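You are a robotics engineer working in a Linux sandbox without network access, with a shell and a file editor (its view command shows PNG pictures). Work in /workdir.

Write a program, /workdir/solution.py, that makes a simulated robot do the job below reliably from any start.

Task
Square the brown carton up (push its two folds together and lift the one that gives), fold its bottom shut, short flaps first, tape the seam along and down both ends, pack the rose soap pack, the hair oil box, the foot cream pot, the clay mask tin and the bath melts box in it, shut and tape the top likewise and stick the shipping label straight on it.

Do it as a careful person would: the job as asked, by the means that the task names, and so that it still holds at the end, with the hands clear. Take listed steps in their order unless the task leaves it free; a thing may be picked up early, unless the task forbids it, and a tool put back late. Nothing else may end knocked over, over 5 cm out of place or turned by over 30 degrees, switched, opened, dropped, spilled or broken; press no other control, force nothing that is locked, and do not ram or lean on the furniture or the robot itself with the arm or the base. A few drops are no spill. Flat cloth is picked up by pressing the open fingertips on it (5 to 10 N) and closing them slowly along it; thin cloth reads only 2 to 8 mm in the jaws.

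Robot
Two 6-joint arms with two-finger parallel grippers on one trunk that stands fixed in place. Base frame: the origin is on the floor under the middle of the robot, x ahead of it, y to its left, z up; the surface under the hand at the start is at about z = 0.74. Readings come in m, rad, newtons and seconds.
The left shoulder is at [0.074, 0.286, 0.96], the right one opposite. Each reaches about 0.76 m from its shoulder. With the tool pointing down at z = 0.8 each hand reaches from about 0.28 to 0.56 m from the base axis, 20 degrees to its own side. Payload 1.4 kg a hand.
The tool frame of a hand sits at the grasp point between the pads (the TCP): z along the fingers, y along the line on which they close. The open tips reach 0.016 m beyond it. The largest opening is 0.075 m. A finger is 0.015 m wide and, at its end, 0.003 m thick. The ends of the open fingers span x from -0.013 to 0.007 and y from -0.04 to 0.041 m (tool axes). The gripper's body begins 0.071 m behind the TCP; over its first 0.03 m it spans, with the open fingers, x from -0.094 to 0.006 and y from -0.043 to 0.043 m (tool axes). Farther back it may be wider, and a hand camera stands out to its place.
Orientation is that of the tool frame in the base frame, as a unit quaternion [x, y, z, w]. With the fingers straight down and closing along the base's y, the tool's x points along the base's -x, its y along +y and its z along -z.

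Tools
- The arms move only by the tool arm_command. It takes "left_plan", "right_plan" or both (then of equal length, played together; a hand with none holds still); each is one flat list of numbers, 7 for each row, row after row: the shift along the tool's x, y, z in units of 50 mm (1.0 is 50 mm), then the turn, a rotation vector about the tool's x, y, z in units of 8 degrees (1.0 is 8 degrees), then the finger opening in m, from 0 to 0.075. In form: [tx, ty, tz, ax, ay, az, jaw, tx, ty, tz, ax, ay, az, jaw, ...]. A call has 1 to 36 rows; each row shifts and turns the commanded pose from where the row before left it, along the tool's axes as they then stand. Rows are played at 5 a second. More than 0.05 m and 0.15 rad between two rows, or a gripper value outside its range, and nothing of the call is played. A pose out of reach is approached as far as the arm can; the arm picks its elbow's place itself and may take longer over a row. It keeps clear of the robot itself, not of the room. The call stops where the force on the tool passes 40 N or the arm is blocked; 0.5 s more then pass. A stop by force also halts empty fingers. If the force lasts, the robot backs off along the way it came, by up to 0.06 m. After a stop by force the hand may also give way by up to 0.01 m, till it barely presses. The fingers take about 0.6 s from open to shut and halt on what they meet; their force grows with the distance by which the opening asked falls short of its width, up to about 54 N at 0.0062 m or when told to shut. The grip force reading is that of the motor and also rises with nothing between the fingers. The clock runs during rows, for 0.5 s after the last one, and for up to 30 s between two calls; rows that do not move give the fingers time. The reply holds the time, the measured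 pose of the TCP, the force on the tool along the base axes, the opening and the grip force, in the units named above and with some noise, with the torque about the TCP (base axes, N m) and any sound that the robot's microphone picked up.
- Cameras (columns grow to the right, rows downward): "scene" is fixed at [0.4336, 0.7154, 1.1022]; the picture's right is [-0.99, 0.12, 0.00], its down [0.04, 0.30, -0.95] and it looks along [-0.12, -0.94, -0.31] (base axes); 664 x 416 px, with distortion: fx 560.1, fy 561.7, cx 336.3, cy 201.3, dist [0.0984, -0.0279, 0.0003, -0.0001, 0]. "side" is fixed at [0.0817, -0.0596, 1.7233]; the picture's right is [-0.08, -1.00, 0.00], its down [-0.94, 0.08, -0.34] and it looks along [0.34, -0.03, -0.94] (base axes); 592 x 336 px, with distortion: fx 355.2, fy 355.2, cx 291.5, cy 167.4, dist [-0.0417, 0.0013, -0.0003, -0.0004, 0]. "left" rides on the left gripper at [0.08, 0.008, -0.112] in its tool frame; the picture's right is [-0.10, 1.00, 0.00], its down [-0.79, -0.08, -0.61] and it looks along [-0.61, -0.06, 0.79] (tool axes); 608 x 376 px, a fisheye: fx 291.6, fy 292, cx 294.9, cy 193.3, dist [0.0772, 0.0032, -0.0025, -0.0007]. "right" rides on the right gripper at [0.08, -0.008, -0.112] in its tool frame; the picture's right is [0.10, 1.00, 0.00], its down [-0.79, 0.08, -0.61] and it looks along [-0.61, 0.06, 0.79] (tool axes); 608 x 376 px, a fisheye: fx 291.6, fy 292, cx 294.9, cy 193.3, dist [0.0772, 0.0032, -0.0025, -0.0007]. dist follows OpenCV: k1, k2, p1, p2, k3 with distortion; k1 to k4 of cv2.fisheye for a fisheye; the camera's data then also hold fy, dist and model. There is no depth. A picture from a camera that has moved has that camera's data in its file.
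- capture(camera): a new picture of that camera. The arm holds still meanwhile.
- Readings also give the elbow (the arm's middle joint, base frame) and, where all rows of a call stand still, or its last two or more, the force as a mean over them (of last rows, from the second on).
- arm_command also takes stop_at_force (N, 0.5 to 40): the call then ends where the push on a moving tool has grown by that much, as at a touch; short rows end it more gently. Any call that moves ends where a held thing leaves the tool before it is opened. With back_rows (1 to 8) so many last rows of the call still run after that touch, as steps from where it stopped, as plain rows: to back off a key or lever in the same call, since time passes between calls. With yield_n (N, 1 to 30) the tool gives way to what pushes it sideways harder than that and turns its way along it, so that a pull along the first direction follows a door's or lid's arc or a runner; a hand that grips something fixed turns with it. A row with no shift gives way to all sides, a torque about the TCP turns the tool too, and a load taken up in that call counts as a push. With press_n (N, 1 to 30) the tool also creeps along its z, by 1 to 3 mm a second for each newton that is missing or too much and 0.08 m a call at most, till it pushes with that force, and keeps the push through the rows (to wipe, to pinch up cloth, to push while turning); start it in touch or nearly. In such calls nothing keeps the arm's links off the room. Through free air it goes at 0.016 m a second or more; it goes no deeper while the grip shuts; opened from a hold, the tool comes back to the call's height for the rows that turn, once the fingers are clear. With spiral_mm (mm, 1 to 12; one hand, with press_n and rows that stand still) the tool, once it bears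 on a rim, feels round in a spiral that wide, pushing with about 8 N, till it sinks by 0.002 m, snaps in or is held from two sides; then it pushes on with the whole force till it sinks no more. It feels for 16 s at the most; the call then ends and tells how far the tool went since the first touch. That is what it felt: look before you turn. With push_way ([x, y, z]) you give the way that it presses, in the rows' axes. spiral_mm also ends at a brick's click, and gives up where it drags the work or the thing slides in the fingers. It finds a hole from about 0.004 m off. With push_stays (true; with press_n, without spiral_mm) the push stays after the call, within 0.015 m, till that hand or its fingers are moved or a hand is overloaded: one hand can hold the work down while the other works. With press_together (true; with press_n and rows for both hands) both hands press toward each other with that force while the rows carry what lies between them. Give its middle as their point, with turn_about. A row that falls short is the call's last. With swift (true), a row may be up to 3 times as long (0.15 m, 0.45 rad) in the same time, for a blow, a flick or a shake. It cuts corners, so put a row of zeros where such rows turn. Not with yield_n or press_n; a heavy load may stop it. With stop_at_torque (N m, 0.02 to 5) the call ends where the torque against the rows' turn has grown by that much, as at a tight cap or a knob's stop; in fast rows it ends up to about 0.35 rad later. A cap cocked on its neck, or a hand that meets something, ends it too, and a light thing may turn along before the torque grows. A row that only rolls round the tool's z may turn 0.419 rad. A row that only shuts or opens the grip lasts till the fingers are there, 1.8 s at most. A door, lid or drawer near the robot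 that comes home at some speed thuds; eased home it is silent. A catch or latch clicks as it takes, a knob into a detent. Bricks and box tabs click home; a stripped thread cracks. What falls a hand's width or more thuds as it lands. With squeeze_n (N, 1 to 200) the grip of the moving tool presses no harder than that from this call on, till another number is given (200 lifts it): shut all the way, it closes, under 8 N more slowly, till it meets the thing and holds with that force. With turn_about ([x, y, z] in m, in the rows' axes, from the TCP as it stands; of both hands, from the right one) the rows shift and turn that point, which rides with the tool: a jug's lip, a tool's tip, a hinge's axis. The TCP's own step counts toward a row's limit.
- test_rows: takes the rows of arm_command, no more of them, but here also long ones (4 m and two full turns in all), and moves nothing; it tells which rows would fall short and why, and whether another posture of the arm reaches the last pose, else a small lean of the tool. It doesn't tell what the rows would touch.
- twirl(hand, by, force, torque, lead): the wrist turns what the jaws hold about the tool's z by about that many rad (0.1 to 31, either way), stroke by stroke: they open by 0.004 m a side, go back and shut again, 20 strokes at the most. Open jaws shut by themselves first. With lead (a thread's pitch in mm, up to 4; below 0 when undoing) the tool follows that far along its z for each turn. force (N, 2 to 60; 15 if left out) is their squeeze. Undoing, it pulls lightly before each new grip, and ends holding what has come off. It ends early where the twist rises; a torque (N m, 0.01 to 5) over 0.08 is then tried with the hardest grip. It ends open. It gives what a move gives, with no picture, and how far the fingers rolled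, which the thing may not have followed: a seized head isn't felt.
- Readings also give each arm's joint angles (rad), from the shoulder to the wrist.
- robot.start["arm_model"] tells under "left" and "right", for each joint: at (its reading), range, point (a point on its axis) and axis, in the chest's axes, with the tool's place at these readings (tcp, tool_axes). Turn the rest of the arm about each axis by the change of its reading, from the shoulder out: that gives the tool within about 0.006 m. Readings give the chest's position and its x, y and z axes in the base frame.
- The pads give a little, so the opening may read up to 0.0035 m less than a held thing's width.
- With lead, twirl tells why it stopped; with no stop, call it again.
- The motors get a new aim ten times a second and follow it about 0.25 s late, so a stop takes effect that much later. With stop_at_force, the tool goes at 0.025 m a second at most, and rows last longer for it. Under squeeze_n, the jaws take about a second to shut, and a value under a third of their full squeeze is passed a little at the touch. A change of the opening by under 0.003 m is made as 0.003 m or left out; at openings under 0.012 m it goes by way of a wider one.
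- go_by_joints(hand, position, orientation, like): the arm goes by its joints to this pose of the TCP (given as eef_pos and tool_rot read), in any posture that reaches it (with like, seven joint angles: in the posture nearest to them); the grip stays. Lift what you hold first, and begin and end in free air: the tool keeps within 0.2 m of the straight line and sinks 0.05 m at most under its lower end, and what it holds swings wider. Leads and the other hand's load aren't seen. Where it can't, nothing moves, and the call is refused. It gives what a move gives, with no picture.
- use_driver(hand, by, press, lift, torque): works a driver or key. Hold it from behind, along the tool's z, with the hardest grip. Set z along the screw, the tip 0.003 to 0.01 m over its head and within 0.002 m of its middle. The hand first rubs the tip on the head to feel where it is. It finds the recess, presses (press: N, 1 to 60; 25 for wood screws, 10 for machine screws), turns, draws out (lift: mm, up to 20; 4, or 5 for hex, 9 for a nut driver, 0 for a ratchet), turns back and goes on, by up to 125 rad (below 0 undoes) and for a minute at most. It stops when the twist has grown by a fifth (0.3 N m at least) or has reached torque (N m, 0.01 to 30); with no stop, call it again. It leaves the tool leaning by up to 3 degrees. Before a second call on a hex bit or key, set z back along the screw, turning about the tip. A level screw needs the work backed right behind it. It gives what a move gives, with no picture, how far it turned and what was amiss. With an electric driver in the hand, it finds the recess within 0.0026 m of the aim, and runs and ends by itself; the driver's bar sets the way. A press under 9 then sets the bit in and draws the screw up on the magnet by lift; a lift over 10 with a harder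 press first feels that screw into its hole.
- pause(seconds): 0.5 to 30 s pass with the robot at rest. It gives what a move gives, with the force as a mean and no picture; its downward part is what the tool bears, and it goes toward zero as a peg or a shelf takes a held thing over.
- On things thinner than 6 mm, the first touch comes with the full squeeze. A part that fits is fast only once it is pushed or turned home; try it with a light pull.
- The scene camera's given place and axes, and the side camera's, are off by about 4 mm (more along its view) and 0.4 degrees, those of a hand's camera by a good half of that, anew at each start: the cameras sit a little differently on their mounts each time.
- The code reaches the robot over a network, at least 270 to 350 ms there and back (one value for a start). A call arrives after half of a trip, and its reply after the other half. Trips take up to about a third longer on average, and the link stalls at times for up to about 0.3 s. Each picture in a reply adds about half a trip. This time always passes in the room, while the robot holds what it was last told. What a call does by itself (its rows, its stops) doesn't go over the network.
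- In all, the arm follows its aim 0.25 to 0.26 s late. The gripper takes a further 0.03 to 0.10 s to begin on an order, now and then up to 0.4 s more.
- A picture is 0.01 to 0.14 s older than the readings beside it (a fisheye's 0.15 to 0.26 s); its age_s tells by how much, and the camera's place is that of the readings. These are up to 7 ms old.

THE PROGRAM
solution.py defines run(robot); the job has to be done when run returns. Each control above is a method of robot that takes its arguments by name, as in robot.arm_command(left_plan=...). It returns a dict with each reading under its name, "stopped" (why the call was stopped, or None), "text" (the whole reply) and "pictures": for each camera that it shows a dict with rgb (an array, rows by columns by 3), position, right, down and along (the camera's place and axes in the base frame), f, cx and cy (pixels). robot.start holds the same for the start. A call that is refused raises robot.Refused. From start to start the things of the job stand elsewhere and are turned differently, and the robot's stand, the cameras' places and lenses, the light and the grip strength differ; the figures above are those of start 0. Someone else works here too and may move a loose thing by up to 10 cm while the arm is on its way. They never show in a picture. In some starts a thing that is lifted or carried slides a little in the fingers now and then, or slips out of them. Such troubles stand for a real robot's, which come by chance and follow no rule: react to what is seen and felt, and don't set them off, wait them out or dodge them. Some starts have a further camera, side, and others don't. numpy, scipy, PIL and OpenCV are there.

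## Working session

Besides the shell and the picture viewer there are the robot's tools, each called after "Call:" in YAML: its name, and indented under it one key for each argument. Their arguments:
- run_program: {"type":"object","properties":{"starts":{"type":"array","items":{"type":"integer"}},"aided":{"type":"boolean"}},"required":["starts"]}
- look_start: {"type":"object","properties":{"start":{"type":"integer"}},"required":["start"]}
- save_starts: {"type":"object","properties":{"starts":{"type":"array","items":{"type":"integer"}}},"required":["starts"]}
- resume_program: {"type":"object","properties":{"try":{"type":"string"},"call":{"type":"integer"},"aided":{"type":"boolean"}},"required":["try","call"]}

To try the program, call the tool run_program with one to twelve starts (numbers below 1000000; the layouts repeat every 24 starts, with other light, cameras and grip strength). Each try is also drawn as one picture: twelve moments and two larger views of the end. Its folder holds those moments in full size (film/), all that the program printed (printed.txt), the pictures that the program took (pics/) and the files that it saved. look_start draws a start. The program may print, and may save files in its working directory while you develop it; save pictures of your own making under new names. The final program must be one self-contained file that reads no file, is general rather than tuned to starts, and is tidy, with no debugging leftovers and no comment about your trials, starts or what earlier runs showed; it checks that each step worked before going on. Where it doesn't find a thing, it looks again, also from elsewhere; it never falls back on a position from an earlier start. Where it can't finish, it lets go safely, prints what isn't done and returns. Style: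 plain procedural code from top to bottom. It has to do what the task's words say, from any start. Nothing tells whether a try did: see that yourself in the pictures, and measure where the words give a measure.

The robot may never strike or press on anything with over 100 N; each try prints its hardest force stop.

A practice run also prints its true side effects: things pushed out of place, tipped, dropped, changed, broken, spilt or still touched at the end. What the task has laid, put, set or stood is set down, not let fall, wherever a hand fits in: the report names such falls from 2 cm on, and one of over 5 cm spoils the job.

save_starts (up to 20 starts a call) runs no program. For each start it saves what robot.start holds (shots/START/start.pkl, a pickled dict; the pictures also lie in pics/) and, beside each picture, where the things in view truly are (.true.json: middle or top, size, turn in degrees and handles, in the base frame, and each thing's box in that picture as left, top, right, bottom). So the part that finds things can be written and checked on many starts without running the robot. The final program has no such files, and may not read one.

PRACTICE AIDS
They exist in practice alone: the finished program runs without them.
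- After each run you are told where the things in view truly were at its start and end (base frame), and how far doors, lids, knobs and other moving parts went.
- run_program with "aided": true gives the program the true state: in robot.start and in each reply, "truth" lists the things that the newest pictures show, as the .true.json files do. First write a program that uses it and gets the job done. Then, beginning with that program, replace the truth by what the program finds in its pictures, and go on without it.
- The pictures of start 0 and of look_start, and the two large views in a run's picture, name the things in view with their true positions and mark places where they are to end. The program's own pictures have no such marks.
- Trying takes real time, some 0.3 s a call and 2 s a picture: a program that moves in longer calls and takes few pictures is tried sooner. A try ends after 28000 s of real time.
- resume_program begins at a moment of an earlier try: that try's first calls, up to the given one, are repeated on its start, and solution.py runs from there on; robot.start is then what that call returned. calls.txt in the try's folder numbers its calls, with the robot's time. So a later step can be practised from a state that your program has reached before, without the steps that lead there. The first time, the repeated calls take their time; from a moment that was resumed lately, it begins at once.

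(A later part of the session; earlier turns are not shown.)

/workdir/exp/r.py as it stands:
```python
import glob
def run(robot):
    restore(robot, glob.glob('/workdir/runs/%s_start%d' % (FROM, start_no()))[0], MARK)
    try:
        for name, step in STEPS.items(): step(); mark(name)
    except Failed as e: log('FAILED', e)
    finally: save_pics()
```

```bash
cd /workdir; wc -l src/*.py; cat r.sh lg.sh build.py; cat src/p1_base.py src/p2_world.py
```

```text
    73 src/dev.py
   229 src/p1_base.py
   130 src/p2_world.py
   249 src/p3_motion.py
    85 src/p4_vision.py
   199 src/p5_fit.py
   131 src/p6_things.py
   135 src/p7_survey.py
   129 src/p8_track.py
   161 src/p9a_square.py
    74 src/p9b_stand.py
   212 src/p9c_shut.py
   201 src/p9d_tape.py
    35 src/p9e_turn.py
   289 src/p9f_pack.py
  2332 total
#!/bin/bash
# r.sh FROM MARK "name=step,..."
cd /workdir; python3 build.py exp/r.py "FROM='$1';MARK='$2';STEPS=dict($3)"
#!/bin/bash
# lg.sh NNN [grep -v pattern]
cd /workdir; for d in $(ls -d runs/$1*); do echo "## $d"; grep -v "calibrate\|^found\|^travel\|STOPPED touch${2:+\|$2}" $d/log.txt | awk '/^     true/{sub(/^ +true/," T"); printf "%s",$0;next}{printf "\n%s",$0}' | tr -s ' ' | cut -c1-${W:-190} | tail -${N:-200}; echo; grep -A22 Traceback $d/printed.txt | tail -6; done
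"""build.py final | build.py EXP [text to add] | imported: load()"""
import sys,glob,re,os
os.chdir(os.path.dirname(os.path.abspath(__file__)))
def parts(): return ''.join(open(f).read() for f in sorted(glob.glob('src/p*.py')))
def dev(): return re.sub(r'#D ','',parts())+'\n'+open('src/dev.py').read()
open('lib.py','w').write(dev())
if __name__=='__main__':
    a=sys.argv[1:]
    if a and a[0]=='final': open('solution.py','w').write(re.sub(r'^ *#D .*\n','',parts(),flags=re.M).rstrip()+'\n')
    elif a: open('solution.py','w').write(dev()+'\n'+open(a[0]).read()+'\n'+'\n'.join(a[1:])+'\n')
"""Square up a flat carton, shut and tape it, pack it, seal it and label it.

Poses are 4 x 4 matrices in the base frame. Lengths are in metres, and angles
in degrees except for the joints.
"""
import itertools
import re

import cv2
import numpy as np
from scipy.spatial.distance import cdist
from scipy.spatial.transform import Rotation

X, Y, Z = np.eye(3)
TABLE = 0.74
HANDS = ("left", "right")
OTHER = {"left": "right", "right": "left"}
SIDE = {"left": 1, "right": -1}
OPEN = 0.075

# What is known of the robot and of the room, kept up to date during the job.
S = {}


class Failed(Exception):
    """A step could not be done."""


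class Slipped(Failed):
    """What a hand held has left it."""


# ------------------------------------------------------------------ geometry

def unit(v):
    v = np.asarray(v, float)
    return v / (np.linalg.norm(v, axis=-1, keepdims=True) + 1e-12)


def cos(degrees):
    return np.cos(np.radians(degrees))


def sin(degrees):
    return np.sin(np.radians(degrees))


def wrap(degrees, period=360):
    return (degrees + period / 2) % period - period / 2


def turn(axis, degrees):
    k = np.cross(np.eye(3), unit(axis))
    a = np.asarray(degrees, float)[..., None, None]
    return np.eye(3) + sin(a) * k + (1 - cos(a)) * (k @ k)


def frame(p=(0, 0, 0), R=np.eye(3)):
    p = np.asarray(p, float)
    T = np.zeros(np.broadcast_shapes(p.shape[:-1], R.shape[:-2]) + (4, 4))
    T[..., :3, :3], T[..., :3, 3], T[..., 3, 3] = R, p, 1
    return T


def flat(x, y, yaw, z=0.0):
    """A level frame."""
    return frame(np.stack(np.broadcast_arrays(x, y, z), -1), turn(Z, yaw))


def heading(T):
    return np.degrees(np.arctan2(T[1, 0], T[0, 0]))


def nudge(six):
    """A frame from a shift and a rotation vector in degrees."""
    return frame(six[:3], Rotation.from_rotvec(np.radians(six[3:])).as_matrix())


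def inverse(T):
    return np.linalg.inv(T)


def apply(T, points):
    return np.asarray(points) @ np.swapaxes(T[..., :3, :3], -1, -2) + (
        T[..., None, :3, 3] if np.ndim(points) > 1 else T[..., :3, 3])


def shifted(T, by):
    return frame(by) @ T


def turned(T, point, axis, degrees):
    return frame(point, turn(axis, degrees)) @ frame(-np.asarray(point)) @ T


def apart(A, B):
    """Distance and angle between two poses."""
    angle = Rotation.from_matrix(A[:3, :3].T @ B[:3, :3]).magnitude()
    return np.linalg.norm(A[:3, 3] - B[:3, 3]), np.degrees(angle)


def blend(A, B, t):
    v = Rotation.from_matrix(A[:3, :3].T @ B[:3, :3]).as_rotvec()
    R = A[:3, :3] @ Rotation.from_rotvec(v * t).as_matrix()
    return frame(A[:3, 3] + (B[:3, 3] - A[:3, 3]) * t, R)


def pointing(z, x):
    """Tool axes with the fingers along z and the camera on the side of x."""
    z = unit(z)
    x = unit(x - z * np.dot(x, z))
    return np.c_[x, np.cross(z, x), z]


def tip_at(point, R, x=0.0, y=0.0):
    """The pose that puts the spot (x, y) of the fingers' end on a point."""
    return frame(point - R @ [x, y, 0.016], R)


def grid(*values):
    return np.array(list(itertools.product(*values)), float)


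# ---------------------------------------------------------------- kinematics

LINKS = np.array([[0, 0, 0], [0.02, 0, 0], [0, 0, 0.264], [0.245, 0, 0.06],
                  [0.074, 0, 0], [0, 0, 0]])
LOWEST = np.array([-2.583, -1.536, 0.035, -1.536, 0.035, -2.059])
HIGHEST = np.array([3.019, 2.059, 3.054, 1.536, 3.107, 2.059])
STIFFNESS = np.array([250, 280, 200, 16, 14.5, 8])
FLANGE = frame([0.1663, 0, -0.044], turn(Y, 90))


def arm_base(hand):
    return np.array([0.06, 0.3 * SIDE[hand], 0.96])


def chain(hand, q):
    """Tool pose, joint places and joint axes of the ideal arm."""
    side = SIDE[hand]
    angles = np.degrees(q) - [0, 0, 90, 0, 90, 0]
    p = arm_base(hand) + np.zeros(angles.shape[:-1] + (3,))
    R = turn(Z, 0 * angles[..., 0])
    places, axes = [], []
    for k, axis in enumerate((-side * Z, Y, Y, Y, side * Z, -side * X)):
        p = p + R @ LINKS[k]
        places.append(p)
        axes.append(R @ axis)
        R = R @ turn(axis, angles[..., k])
    return frame(p, R) @ FLANGE, np.stack(places, -2), np.stack(axes, -2)


def solve_arm(hand, T):
    """Joint angles of the ideal arm for a pose, and the stretch to spare."""
    side = SIDE[hand]
    x, z = T[..., :3, 0], T[..., :3, 2]
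    wrist = (T @ inverse(FLANGE))[..., :3, 3] - arm_base(hand)
    out = unit(wrist * [1, 1, 0])
    pitch = np.arctan2(-z[..., 2], (z * out).sum(-1))
    pitch = np.where(pitch < -2, pitch + 2 * np.pi, pitch)
    swing = np.arcsin(np.clip((z * np.cross(Z, out)).sum(-1), -1, 1))
    down = -np.sin(pitch)[..., None] * out - np.cos(pitch)[..., None] * Z
    roll = np.arctan2((np.cross(down, x) * z).sum(-1), (down * x).sum(-1))
    r = (wrist * out).sum(-1) - 0.02 - 0.074 * np.cos(pitch)
    h = wrist[..., 2] + 0.074 * np.sin(pitch)
    upper, fore = 0.264, np.hypot(0.245, 0.06)
    bend = np.arccos(np.clip(
        (r * r + h * h - upper ** 2 - fore ** 2) / (2 * upper * fore), -1, 1))
    shoulder = np.arctan2(r, h) - np.arctan2(
        fore * np.sin(bend), upper + fore * np.cos(bend))
    elbow = bend + np.arctan2(0.06, 0.245)
    q = np.stack([-side * np.arctan2(out[..., 1], out[..., 0]), shoulder, elbow,
                  pitch - shoulder - elbow + np.pi / 2, np.pi / 2 + side * swing,
                  -side * roll], -1)
    return q, upper + fore - np.hypot(r, h)


def joint_error(hand, q, fault):
    """How far the joints truly are from their readings: offset, sag and play."""
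    T, places, axes = chain(hand, q)
    lumps = np.concatenate([(places[..., 1:4, :] + places[..., 2:5, :]) / 2,
                            places[..., 4:5, :],
                            apply(T, [[-0.03, 0, -0.09]])], -2)
    weights = 9.81 * np.triu(np.ones((5, 5))) * [1.4, 1.0, 0.45, 0.4, 0.7]
    lever = weights @ lumps - weights.sum(1)[:, None] * places[..., 1:, :]
    torque = (np.cross(Z, lever) * axes[..., 1:, :]).sum(-1)
    error = np.zeros(np.shape(q)) + fault[:6]
    error[..., 1:] += fault[18:23] * torque + fault[23:28] * np.tanh(torque / 0.05)
    return np.radians(error)


def footing(hand, fault):
    """How the arm truly stands. Its readings are about right low in front of it."""
    trusted = frame([0.46, 0.29 * SIDE[hand], 0.78], pointing(-Z, -X))
    q = solve_arm(hand, trusted)[0]
    tool = chain(hand, q + joint_error(hand, q, fault))[0]
    return frame(trusted[:3, 3]) @ nudge(fault[6:12]) @ frame(-tool[:3, 3])


def true_chain(hand, q, fault=None):
    """Where the tool and the joints truly are at these readings."""
    fault = S["fault"][hand] if fault is None else fault
    T, places, _ = chain(hand, q + joint_error(hand, q, fault))
    base = footing(hand, fault)
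    return base @ T, apply(base, places)


def joints_for(hand, T):
    """The readings at which the tool truly has a pose, and the room left (rad)."""
    fault = S["fault"][hand]
    true, spare = solve_arm(hand, inverse(footing(hand, fault)) @ T)
    q = true - joint_error(hand, true, fault)
    low, high = np.minimum(q, true) - LOWEST, HIGHEST - np.maximum(q, true)
    return q, np.minimum(np.minimum(low, high).min(-1), 10 * spare - 0.05)


def giving(hand, q, force, point):
    """How far the soft joints give to a force on a point of the tool frame."""
    T, places, axes = chain(hand, q)
    return np.cross(axes, apply(T, point)[..., None, :] - places) @ force / STIFFNESS


def loaded(hand, T, force, point):
    """The pose to ask of the soft joints so that at T a point pushes with a force."""
    q = joints_for(hand, T)[0]
    bent = q + giving(hand, q, force, apply(inverse(T), point))
    return T @ inverse(chain(hand, q)[0]) @ chain(hand, bent)[0]


# -------------------------------------------------------- shapes and clearance
# The robot and what it holds are balls (x, y, z, radius), and the things of the
# room are blocks (frame, half sizes, whether round).

HALF_LENGTH, HALF_WIDTH, HALF_HEIGHT = 0.105, 0.075, 0.048
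FLAP, BOARD = 0.075, 0.0035
WALLS = ("near", "right", "far", "left")
ROBOT_FRAME = [(frame([0, 0, 0.78]), np.array([0.15, 0.45, 0.10]), False)]


def block(x, y, z, T=np.eye(4), is_round=False):
    """The block that spans three ranges in a frame."""
    spans = np.array([x, y, z], float)
    return T @ frame(spans.mean(1)), np.abs(spans[:, 1] - spans[:, 0]) / 2, is_round


def moved(T, blocks):
    return [(T @ F, half, is_round) for F, half, is_round in blocks]


def carton_blocks(shear=90, upper=(0, 0, 0, 0), lower=(0, 0, 0, 0)):
    """Walls and flaps about the carton's middle: x along it, z through the tube."""
    slant = np.array([cos(shear), sin(shear), 0])
    a, b = HALF_LENGTH * X, HALF_WIDTH * slant
    blocks = []
    for k, (middle, along) in enumerate(((-b, X), (a, slant), (b, -X), (-a, -slant))):
        inward = np.cross(Z, along)
        wall = frame(middle - BOARD / 2 * inward, np.c_[along, inward, Z])
        half = (HALF_LENGTH, HALF_WIDTH)[k % 2]
        hinge = HALF_HEIGHT - 0.004 * (k % 2)
        thick = (-BOARD / 2, BOARD / 2)
        blocks.append(block((-half, half), thick, (-hinge, hinge), wall))
        half -= 0.003 * (k % 2)
        for up, angles in ((1, upper), (-1, lower)):
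            fold = wall @ frame(up * hinge * Z, turn(X, -up * angles[k]))
            blocks.append(block((-half, half), thick, (0, up * FLAP), fold))
    return blocks


def rod(a, b, radius, end_radius=None):
    end_radius = end_radius or radius
    n = int(np.linalg.norm(np.subtract(b, a)) / min(radius, end_radius)) + 2
    return np.c_[np.linspace(a, b, n), np.linspace(radius, end_radius, n)]


def hand_balls(opening):
    """Fingers, gripper body and camera in the tool frame."""
    finger = np.vstack([rod((0, 0, 0.011), (0, 0.012, -0.055), 0.007, 0.014),
                        rod((-0.002, 0, 0.011), (-0.042, 0.008, -0.04), 0.007, 0.014),
                        rod((-0.042, 0.01, -0.045), (-0.08, 0.014, -0.06), 0.014),
                        rod((-0.02, 0.012, -0.055), (-0.04, 0.012, -0.055), 0.015)])
    finger[:, 1] += opening / 2
    body = [rod((-0.074, y, -0.083), (-0.014, y, -0.083), 0.023)
            for y in (-0.025, 0, 0.025)]
    return np.vstack([finger, finger * [1, -1, 1, 1], *body,
                      rod((-0.044, 0, -0.11), (-0.044, 0, -0.18), 0.038),
                      rod((0, 0, -0.125), (0.07, 0, -0.122), 0.011),
                      [[0.085, 0, -0.119, 0.022]]])


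def put(T, balls):
    places = apply(T, balls[:, :3])
    return np.concatenate([places, np.broadcast_to(balls[:, 3:], places[..., :1].shape)], -1)


def arm_balls(hand, q, opening=None, with_load=True):
    """All balls of an arm at joint readings q (one posture or many)."""
    T, places = true_chain(hand, q)
    own = hand_balls(max(S["jaw"][hand], width(hand)) if opening is None else opening)
    if with_load and S["held"][hand] is not None:
        own = np.vstack([own, S["held"][hand]])
    t = np.linspace(0, 1, 7)[:, None]
    links = np.concatenate([places[..., [k], :] * (1 - t) + places[..., [k + 1], :] * t
                            for k in (1, 2, 3)], -2)
    links = np.concatenate([links, np.full(links[..., :1].shape, 0.047)], -1)
    return np.concatenate([put(T, own), links], -2)


def block_gap(balls, blocks):
    gap = np.full(balls.shape[:-2], 1.0)
    for T, half, is_round in blocks:
        local = np.abs((balls[..., :3] - T[:3, 3]) @ T[:3, :3])
        if is_round:
            local[..., 0], local[..., 1] = np.hypot(local[..., 0], local[..., 1]), 0
        out = local - half
        away = np.linalg.norm(np.maximum(out, 0), axis=-1) + np.minimum(out.max(-1), 0)
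        gap = np.minimum(gap, (away - balls[..., 3]).min(-1))
    return gap


def ball_gap(balls, others):
    each = balls.reshape(-1, 4)
    gaps = (cdist(each[:, :3], others[:, :3]) - others[:, 3]).min(1) - each[:, 3]
    return gaps.reshape(balls.shape[:-1]).min(-1)


def clearance(hand, q, opening=None, skip=()):
    """The gap between an arm and all that is not named in skip."""
    balls = arm_balls(hand, q, opening)
    blocks = [b for name, some in S["things"].items() if name not in skip for b in some]
    gap = block_gap(balls, blocks + ROBOT_FRAME)
    if "table" not in skip:
        gap = np.minimum(gap, (balls[..., 2] - balls[..., 3]).min(-1) - TABLE)
    if "arm" not in skip:
        gap = np.minimum(gap, ball_gap(balls, arm_balls(OTHER[hand], joints(OTHER[hand]))))
    return gap


def ease(hand, poses, opening=None, skip=()):
    """How comfortable each pose is, in metres of clearance or of reach."""
    q, room = joints_for(hand, np.asarray(poses))
    return np.minimum(room * 0.1, clearance(hand, q, opening, skip))


def choose(hand, poses_of, options, opening=None, skip=(), enough=0.015):
    """The first option whose poses are all comfortable, or else the best one."""
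    best, chosen = -np.inf, None
    for option in options:
        poses = np.array(poses_of(*option))
        if joints_for(hand, poses)[1].min() * 0.1 <= best:
            continue
        score = ease(hand, poses, opening, skip).min()
        if score > best + 0.001:
            best, chosen = score, tuple(option)
        if best >= enough:
            break
    #D log("choose", hand, poses_of.__name__, np.array(chosen), "ease %.3f" % best)
    return chosen, best
```

```bash
cd /workdir; cat src/p3_motion.py src/p8_track.py src/dev.py
```

```text
# -------------------------------------------------------------------- motion

def joints(hand):
    reading = S["reading"]
    T = frame(reading[hand + "_eef_pos"],
              Rotation.from_quat(reading[hand + "_tool_rot"]).as_matrix())
    return solve_arm(hand, T)[0]


def pose(hand):
    return true_chain(hand, joints(hand))[0]


def width(hand):
    return S["reading"][hand + "_width"]


def force(hand):
    return np.array(S["reading"][hand + "_force"])


def rebase(hand):
    """Take the place where the arm stands as the place where it is told to be."""
    S["sent"][hand] = chain(hand, joints(hand))[0]
    S["aim"][hand] = pose(hand)
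    S["trim"][hand] = np.zeros(6)


def note(reply):
    S["reading"] = reply
    S["heard"] += [line for line in reply["text"].splitlines() if line.startswith("heard")]


def play(paths, **options):
    """Run through joint readings, row by row. Tells whether all rows were played."""
    done, total = 0, len(next(iter(paths.values())))
    while done < total:
        rows = {}
        for hand, path in paths.items():
            q = np.array(path[done:done + 35])
            q += S["trim"][hand] + giving(hand, q, *S["weight"][hand])
            poses = list(chain(hand, np.clip(q, LOWEST + 0.005, HIGHEST - 0.005))[0])
            rows[hand + "_plan"] = []
            for T in poses:
                step = inverse(S["sent"][hand]) @ T
                shift = step[:3, 3] / 0.05
                spin = Rotation.from_matrix(step[:3, :3]).as_rotvec(degrees=True) / 8
                shift, spin = (v / max(1, np.linalg.norm(v) / 0.995) for v in (shift, spin))
                rows[hand + "_plan"] += [*shift.tolist(), *spin.tolist(), S["jaw"][hand]]
                S["sent"][hand] = S["sent"][hand] @ nudge(np.r_[shift * 0.05, spin * 8])
        note(S["robot"].arm_command(**rows, **options))
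        why = S["reading"]["stopped"] or "out of reach" * ("out of reach" in S["reading"]["text"])
        if not why:
            done += len(poses)
        elif "left the tool" in why and all(S["held"][hand] is None for hand in paths):
            done += max(1, min(len(poses) - 1, int(re.search(r"row (\d+)", why + " row 1")[1]) - 1))
            for hand in paths:
                S["sent"][hand] = chain(hand, joints(hand))[0]
        else:
            for hand in paths:
                rebase(hand)
            if "left the tool" in why:
                raise Slipped("a thing has slipped from the fingers")
            return False
    return True


def move(left=None, right=None, step=0.025, **options):
    """Move one hand or both in straight lines through a pose or a list of poses."""
    ways = {hand: np.reshape(way, (-1, 4, 4))
            for hand, way in zip(HANDS, (left, right)) if way is not None}
    dense = {hand: [] for hand in ways}
    for goals in zip(*ways.values()):
        sizes = np.array([apart(S["aim"][h], T) for h, T in zip(ways, goals)])
        rows = int((sizes / [step, min(6, step * 400)]).max()) + 1
        for hand, T in zip(ways, goals):
            dense[hand] += [blend(S["aim"][hand], T, (k + 1) / rows) for k in range(rows)]
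            S["aim"][hand] = T
    paths = {}
    for hand, poses in dense.items():
        q, room = joints_for(hand, np.array(poses))
        #D check_path(hand, q, room)
        if room.min() < -0.25:
            for each in ways:
                rebase(each)
            raise Failed("a place is out of reach of the %s arm" % hand)
        paths[hand] = np.clip(q, LOWEST, HIGHEST)
    return play(paths, **options)


def settle(*hands, within=0.0015):
    """In free air, trim the joints' aims until the hands are where they should be."""
    for _ in range(2):
        paths = {}
        for hand in hands:
            distance, angle = apart(pose(hand), S["aim"][hand])
            if distance > within or angle > 1.2:
                q = joints_for(hand, S["aim"][hand])[0]
                trim = S["trim"][hand] + 0.8 * (q - joints(hand))
                S["trim"][hand] = np.clip(trim, -0.04, 0.04)
                paths[hand] = [q, q]
        if paths:
            play(paths)


def go(hand, way, **options):
    """Move in straight lines to a free place and arrive there exactly."""
    done = move(**{hand: way}, **options)
    if done:
        settle(hand)
    return done


def slide(hand, by, **options):
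    return move(**{hand: shifted(S["aim"][hand], by)}, **options)


def touch(hand, point, R, spot=(0, 0), push=None):
    """The pose that puts a spot of the fingers' end on a point, and makes it push."""
    T = tip_at(point, R, *spot)
    return T if push is None else loaded(hand, T, push, point)


def reaching(hand, point, R, spot=(0, 0), push=None):
    """As touch, but leaning about the line of the fingertips as far as the reach asks."""
    leans = np.arange(-40, 41)
    options = turn(R[:, 1], leans) @ R
    room = joints_for(hand, tip_at(point, options, *spot))[1]
    best = np.argmax(np.minimum(room, 0.1) - 0.001 * np.abs(leans))
    return touch(hand, point, options[best], spot, push)


def feel(hand, way, push=7):
    """Go along a way until something is touched. Tells whether it was."""
    return not slide(hand, way, step=0.005, stop_at_force=push)


def grip(hand, opening, squeeze=200):
    S["jaw"][hand] = opening
    note(S["robot"].arm_command(**{hand + "_plan": [0.0] * 6 + [opening]}, squeeze_n=squeeze))
    if S["reading"]["stopped"]:
        rebase(hand)


def carry(hand, balls=None, newtons=0.0, middle=Z):
    """Note what a hand holds: its balls, its weight and its middle in the tool frame."""
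    S["held"][hand], S["weight"][hand] = balls, (newtons * Z, middle)


def wait(seconds):
    note(S["robot"].pause(seconds=seconds))


def joint_line(hand, a, b):
    """Postures from a to b, close enough together to be rows."""
    steps = np.diff(chain(hand, np.linspace(a, b, 21))[0], axis=0)
    shift = np.linalg.norm(steps[:, :3, 3], axis=1).max()
    spin = np.linalg.norm(steps[:, :3, :3], axis=(1, 2)).max() / np.sqrt(2)
    rows = max(20 * shift / 0.035, 20 * spin / 0.135, np.abs(b - a).max() / 0.13)
    return np.linspace(a, b, int(rows) + 2)[1:]


def plan(hand, start, goal, opening, skip):
    """Corner postures of a free way, found by growing a tree from each end."""
    ends = np.array([start, goal])
    tight = clearance(hand, ends, opening, skip) - 0.003

    def free(a, b):
        q = joint_line(hand, a, b)
        needed = (tight + 0.04 * cdist(q, ends)).min(1)
        return (clearance(hand, q, opening, skip) > np.minimum(needed, 0.025)).all()

    def way_back(tree, k):
        return [] if k is None else [tree[k][0]] + way_back(tree, tree[k][1])

    def nearest(tree, q):
        return int(cdist([q], [node for node, _ in tree]).argmin())

    random = np.random.default_rng(0)
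    trees = [[(start, None)], [(goal, None)]]
    way = [start, goal] if free(start, goal) else None
    for k in range(1500):
        if way:
            break
        mine, theirs = trees[k % 2], trees[1 - k % 2]
        middle = start + (goal - start) * random.random() - [0, 0.15, 0.1, 0, 0, 0]
        sample = np.clip(random.normal(middle, 0.3 + k / 1500), LOWEST + 0.05, HIGHEST - 0.05)
        sample[2] = max(sample[2], 0.4)
        i = nearest(mine, sample)
        towards = sample - mine[i][0]
        q = mine[i][0] + towards * min(1, random.uniform(0.1, 0.8) / np.linalg.norm(towards))
        if free(mine[i][0], q):
            mine.append((q, i))
            j = nearest(theirs, q)
            if free(q, theirs[j][0]):
                way = way_back(mine, len(mine) - 1)[::-1] + way_back(theirs, j)
                way = way[::-1] if k % 2 else way
    if not way:
        raise Failed("no free way for the %s arm" % hand)
    corners = [0]
    while corners[-1] < len(way) - 1:
        i = corners[-1]
        corners.append(next(j for j in range(len(way) - 1, i, -1)
                            if j == i + 1 or free(way[i], way[j])))
    return [way[i] for i in corners]


def travel(hand, goal, opening=None, skip=(), exact=True):
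    """Go round everything to a pose in free air."""
    end, room = joints_for(hand, goal)
    if room < -0.1:
        raise Failed("a place is out of reach of the %s arm" % hand)
    widest = max(width(hand), S["jaw"][hand], opening or 0)
    if opening is not None:
        S["jaw"][hand] = opening
    for _ in range(3):
        start = joints_for(hand, S["aim"][hand])[0]
        corners = plan(hand, start, np.clip(end, LOWEST, HIGHEST), widest, skip)
        path = [q for a, b in zip(corners, corners[1:]) for q in (*joint_line(hand, a, b), b)]
        S["aim"][hand] = goal
        #D log("travel", hand, len(corners), "corners", len(path), "rows")
        if play({hand: path}):
            if exact:
                settle(hand)
            return
        slide(hand, 0.02 * Z)
    raise Failed("the %s arm is held up on its way" % hand)


def park(hand):
    """Take a hand out of the way and out of the pictures."""
    T = frame([0.24, 0.42 * SIDE[hand], 1.03], pointing([0.3, 0.1 * SIDE[hand], -1], -X))
    if apart(S["aim"][hand], T)[0] > 0.02:
        travel(hand, T, exact=False)


def begin(robot):
    S.clear()
    S.update(robot=robot, reading=robot.start, heard=[], things={}, places={},
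             sent={}, aim={}, trim={}, mount={}, fixed={}, white={}, busy=[],
             fault=dict.fromkeys(robot.start["pictures"], np.zeros(6)),
             jaw=dict.fromkeys(HANDS, OPEN), held=dict.fromkeys(HANDS),
             weight=dict.fromkeys(HANDS, (0 * Z, Z)))
    S["fault"].update(left=USUAL_FAULT, right=USUAL_FAULT)
    for hand in HANDS:
        rebase(hand)
        S["mount"][hand] = inverse(pose(hand)) @ given_frame(robot.start["pictures"][hand])


# ---------------------------------------------------------- keeping track of things
# The carton's frame lies on the table under it: s (axis u) runs along it to the
# right, and t (axis v) across it, away from the robot.

def axes():
    R = turn(Z, S["places"]["carton"][2])
    return R[:, 0], R[:, 1]


def at(s, t, z):
    return apply(flat(*S["places"]["carton"][:3], TABLE), [s, t, z])


def lying(x, y, yaw, shear):
    return moved(lying_frame(x, y, yaw, shear), carton_blocks(shear, lower=S["lower"]))


def hinge_height():
    """How high the upper rim of the standing carton is over the table."""
    return 2 * HALF_HEIGHT + (BOARD / 2 if S["lower"][0] else FLAP)


def standing(x, y, yaw, shear, *upper):
    T = flat(x, y, yaw, TABLE + hinge_height() - HALF_HEIGHT)
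    return moved(T, carton_blocks(shear, upper, S["lower"]))


def expect(shape, *values):
    """Note the form that the carton has, or should have by now."""
    S["shape"], S["places"]["carton"] = shape, np.array(values, float)
    S["things"]["carton"] = shape(*values)


def all_but(*names):
    return [b for name, some in S["things"].items() if name not in names for b in some]


def look_at(hand, target, away=0.2):
    """Bring a hand's camera to where it has a good view of a point."""
    out = unit((target - arm_base(hand)) * [1, 1, 0])

    def viewing(more, swing, lean):
        way = turn(Z, swing * SIDE[hand]) @ out
        z = sin(lean) * way - cos(lean) * Z
        return [frame(target - (away + more) * z, pointing(z, -way))]

    how, _ = choose(hand, viewing, grid([0, 0.06, 0.12], [0, -25, 25], [35, 20, 50, 5]), enough=0.02)
    travel(hand, viewing(*how)[0], exact=False)


def snaps(*hands):
    return [snap(name) for name in (*fixed_cameras(), *hands)]


def support(pics, blocks, cover):
    """The share of a shape's edges that the pictures show."""
    weights = [each[-1] for each in sightings(pics, blocks, cover, 2)]
    return sum(w.sum() for w in weights) / (sum(len(w) for w in weights) + 10)


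def fit_carton(pics, guess):
    spread = [0.015, 0.015, 5, 6, 8, 8, 8, 8][:len(guess)]
    return fit(pics, S["shape"], guess, spread, all_but("carton"), (18, 12, 8, 5, 3, 2.5))[:2]


def search_carton(pics):
    """Guesses at where the carton has got to, by its colour."""
    x, y, yaw, *form = S["places"]["carton"]
    inside = filling(S["shape"](0, 0, 0, *form), 3)
    low, high = inside.min(0), inside.max(0)
    around = ring(*(low + high)[:2] / 2, TABLE, *(high - low)[:2] * 0.65 + 0.02, 16)
    near = np.arange(-0.12, 0.13, 0.03)
    found = search(pics, [(inside, CARD, 0.85), (around, WOOD, 0.15)],
                   grid(x + near, y + near, yaw + np.arange(-30, 31, 10)), (0.03, 0.03, 10), 2)
    return [np.r_[place + [0, 0, more], form] for place, _ in found for more in (0, -12, 12)]


def see_carton(*hands, scan=()):
    """Find the carton anew, scanning some values (index, choices). Tells whether it has moved."""
    before = S["places"]["carton"]
    for attempt in range(3):
        pics = snaps(*hands)
        values = before.copy()
        for k, choices in scan:
            tries = [np.where(np.arange(len(values)) == k, choice, values) for choice in choices]
            values = max(tries, key=lambda v: support(pics, S["shape"](*v), all_but("carton")))
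        values, share = fit_carton(pics, values)
        #D log("   seen", values, "%.2f" % share, compare(values))
        if share < 0.42:
            values, share = max([(values, share)] + [fit_carton(pics, guess)
                                for guess in search_carton(pics)], key=lambda each: each[1])
            #D log("   searched", values, "%.2f" % share, compare(values))
        if share > 0.3:
            expect(S["shape"], *values)
            return np.linalg.norm((values - before)[:3] * [1, 1, 0.003]) > 0.015
        hands = [hand for hand in HANDS if hand not in S["busy"]]
        for hand in hands:
            look_at(hand, at(0, 0, 0.08), 0.24 + 0.06 * attempt)
    raise Failed("the carton is not seen")


def see_thing(name, *hands):
    """Find a thing on the table anew. Tells whether it has moved."""
    x, y, _ = before = S["places"][name]
    for attempt in range(4):
        pics = snaps(*hands)
        for span, count, needed in ((0.021, 1, 0.5), (0.14 + 0.05 * attempt, 3, 0.3)):
            place, quality = locate(name, pics, (x - span, x + span), (y - span, y + span), count)
            #D log("   seen", name, place, "%.2f" % quality, compare_thing(name, place))
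            if quality > needed:
                remember(name, place)
                return attempt > 0 or np.linalg.norm((place - before)[:2]) > 0.015
        hands = [hand for hand in hands or HANDS if hand not in S["busy"]]
        for hand in hands:
            look_at(hand, np.array([x, y, TABLE]) + 0.08 * attempt * turn(Z, 120 * attempt)[0], 0.24)
    raise Failed("the %s is not seen" % name)


def approach(hovers, opening, name="carton"):
    """Bring hands to the poses that hovers() gives, anew if the thing turns out to have moved."""
    for _ in range(4):
        poses = hovers()
        for hand, T in poses.items():
            travel(hand, T, opening, exact=False)
        if not (see_carton(*poses) if name == "carton" else see_thing(name, *poses)):
            return
    raise Failed("the %s does not stay in its place" % name)


# ---- development aids
import builtins, pickle, os, time, json
np.set_printoptions(precision=3, suppress=True, linewidth=200)
D = dict(n=0, pics=[], truth={}, quiet=False)
def log(*a):
    if D.get('stdout'): builtins.print(*a)
    elif not D['quiet']:
        with open('log.txt', 'a') as f: builtins.print(*a, file=f)
def show(tag=''):
    log('[%d] %s t=%.0f' % (D['n'], tag, S['reading']['t']), *['| %s %d %d %d F %d %d %d w%.1f' % (h[0], *np.round(pose(h)[:3, 3] * 1000), *np.round(force(h)), width(h) * 1000) for h in HANDS])
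def keep_pic(pic):
    pic['n'] = D['n']; pic['truth'] = dict(D['truth']); pic['tag'] = '%d %s' % (D['n'], pic['name'])
    D['pics'].append({k: v for k, v in pic.items() if k not in ('tone', 'free')})
def check_path(hand, q, room):
    if room.min() < 0: log('   UNREACHABLE', hand, np.round(np.degrees(q[room.argmin()])), '%.2f' % room.min())
    g = ball_gap(arm_balls(hand, q[-1:]), arm_balls(OTHER[hand], joints_for(OTHER[hand], S['aim'][OTHER[hand]])[0])).min()
    if g < 0.005: log('   CLOSE arms %.3f' % g)
class Proxy:
    def __init__(s, r): s.r = r; s.start = r.start; s.Refused = r.Refused; s.take(r.start)
    def take(s, r):
        if 'truth' in r:
            if D.get('tn') != D['n'] - 1: D['truth'] = {}
            D['truth'] = {**D['truth'], **{t['name']: t for t in r['truth']}}; D['tn'] = D['n']; D.setdefault('seen', {}).update(D['truth'])
    def __getattr__(s, name):
        def f(**kw):
            r = getattr(s.r, name)(**kw); D['n'] += 1
            if name == 'capture': s.take(r)
            if r.get('stopped'): log('   [%d] STOPPED' % D['n'], 'touch' if 'as was asked' in r['stopped'] else r['stopped'][:100])
            h = [l[:260] for l in r.get('text', '').splitlines() if name != 'capture' and not l.startswith(('t:', 'left_', 'right_', 'chest', 'stops so', 'stopped')) and 'joints allow' not in l and not l.startswith('heard: rip')]
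            if h: log('   [%d]' % D['n'], *h)
            return r
        return f
def save_pics():
    pickle.dump((D['pics'], plain()), open('pics.pkl', 'wb'))
def mark(name):
    log('== %s at call %d t=%.0f' % (name, D['n'], S['reading']['t']))
    pickle.dump((plain(), {k: v for k, v in D.items() if k != 'pics'}), open('mark_%s.pkl' % name, 'wb'))
def restore(robot, folder, name):
    s, d = pickle.load(open('%s/mark_%s.pkl' % (folder, name), 'rb')); S.clear(); S.update(s); D.update(d); S['robot'] = Proxy(robot); S.setdefault('busy', []); S.setdefault('weight', dict.fromkeys(HANDS, (0 * Z, Z))); S['shape'] = globals().get(S.get('shape'))
def start_no():
    return int(os.getcwd().split('start')[-1].split('_')[0])
def shear_now(T):
    for k in('right','left','back'):
        if 'brown carton %s wall'%k in T: a=T['brown carton %s wall'%k]['now']; return 180-a if k=='back' else a
    return 0
def compare(v):
    T=D['truth']; c=T.get('brown carton'); out=''
    if c:
        p=np.array(c['centre'])
        if S['shape'] is standing: p=p+(0.07675*turn(Z,c['yaw']+shear_now(T))[:,0] if not S['lower'][0] else -0.07675*turn(Z,v[2]+180-shear_now(T))[:,0])
        out='err %d %d yaw %.1f' % (*np.round((v[:2]-p[:2])*1000), wrap(v[2]-c['yaw'],180))
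    return out+' sh %d'%shear_now(T)+angles(T)
def angles(T):
    return ''.join(' %s%s=%d'%(k[13],k[13:].split()[1][0].upper(),t['now']) for k,t in sorted(T.items()) if 'flap' in k and abs(t['now'])>2 and abs(t['now']-90)>1.5)
def tru(cam='scene'):
    S['robot'].capture(camera=cam); T=D['truth']; c=T.get('brown carton',{})
    log('     true',c.get('centre'),c.get('yaw'),'tilt',c.get('tilt'),'sh %d'%shear_now(T)+angles(T))
    return T
def plain(): return {k: getattr(v, '__name__', v) for k, v in S.items() if k != 'robot'}
def compare_thing(name,v):
    t=D['truth'].get({'gun':'teal tape gun','label':'shipping label'}.get(name,name))
    return 'err %d %d yaw %.1f'%(*np.round((v[:2]-t['centre'][:2])*1000),wrap(v[2]-t['yaw'],90)) if t else ''
def gun_truth():
    T=tru(); g=T.get('teal tape gun'); G=pose('right')@inverse(S['gun grip'])
    log('     true stz',*np.round(1000*roller_place()).astype(int))
def inspect_ends():
    u,v=axes(); z=hinge_height()-0.02
    travel('left',frame(at(-0.15,0,z+0.07),pointing(0.8*u-0.6*Z,-u)),0.075,exact=False); snap('left'); park('left')
    def view(a,b,c): return [frame(at(0.11+a,-b,z+0.06),pointing(-c*u+0.5*v-0.75*Z,u-v))]
    travel('right',view(*choose('right',view,grid([0.06,0.03,0],[0.03,0.08],[0.4,0.2,0]))[0])[0],0.075,exact=False); snap('right'); park('right')
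def good_truth(name):
    t=D['truth'].get(name)
    return t and (np.round(1000*apply(inverse(flat(*S['places']['carton'][:3],TABLE)),t['centre'])),round(wrap(t['yaw']-S['places']['carton'][2],180)),t.get('tilt'))
```

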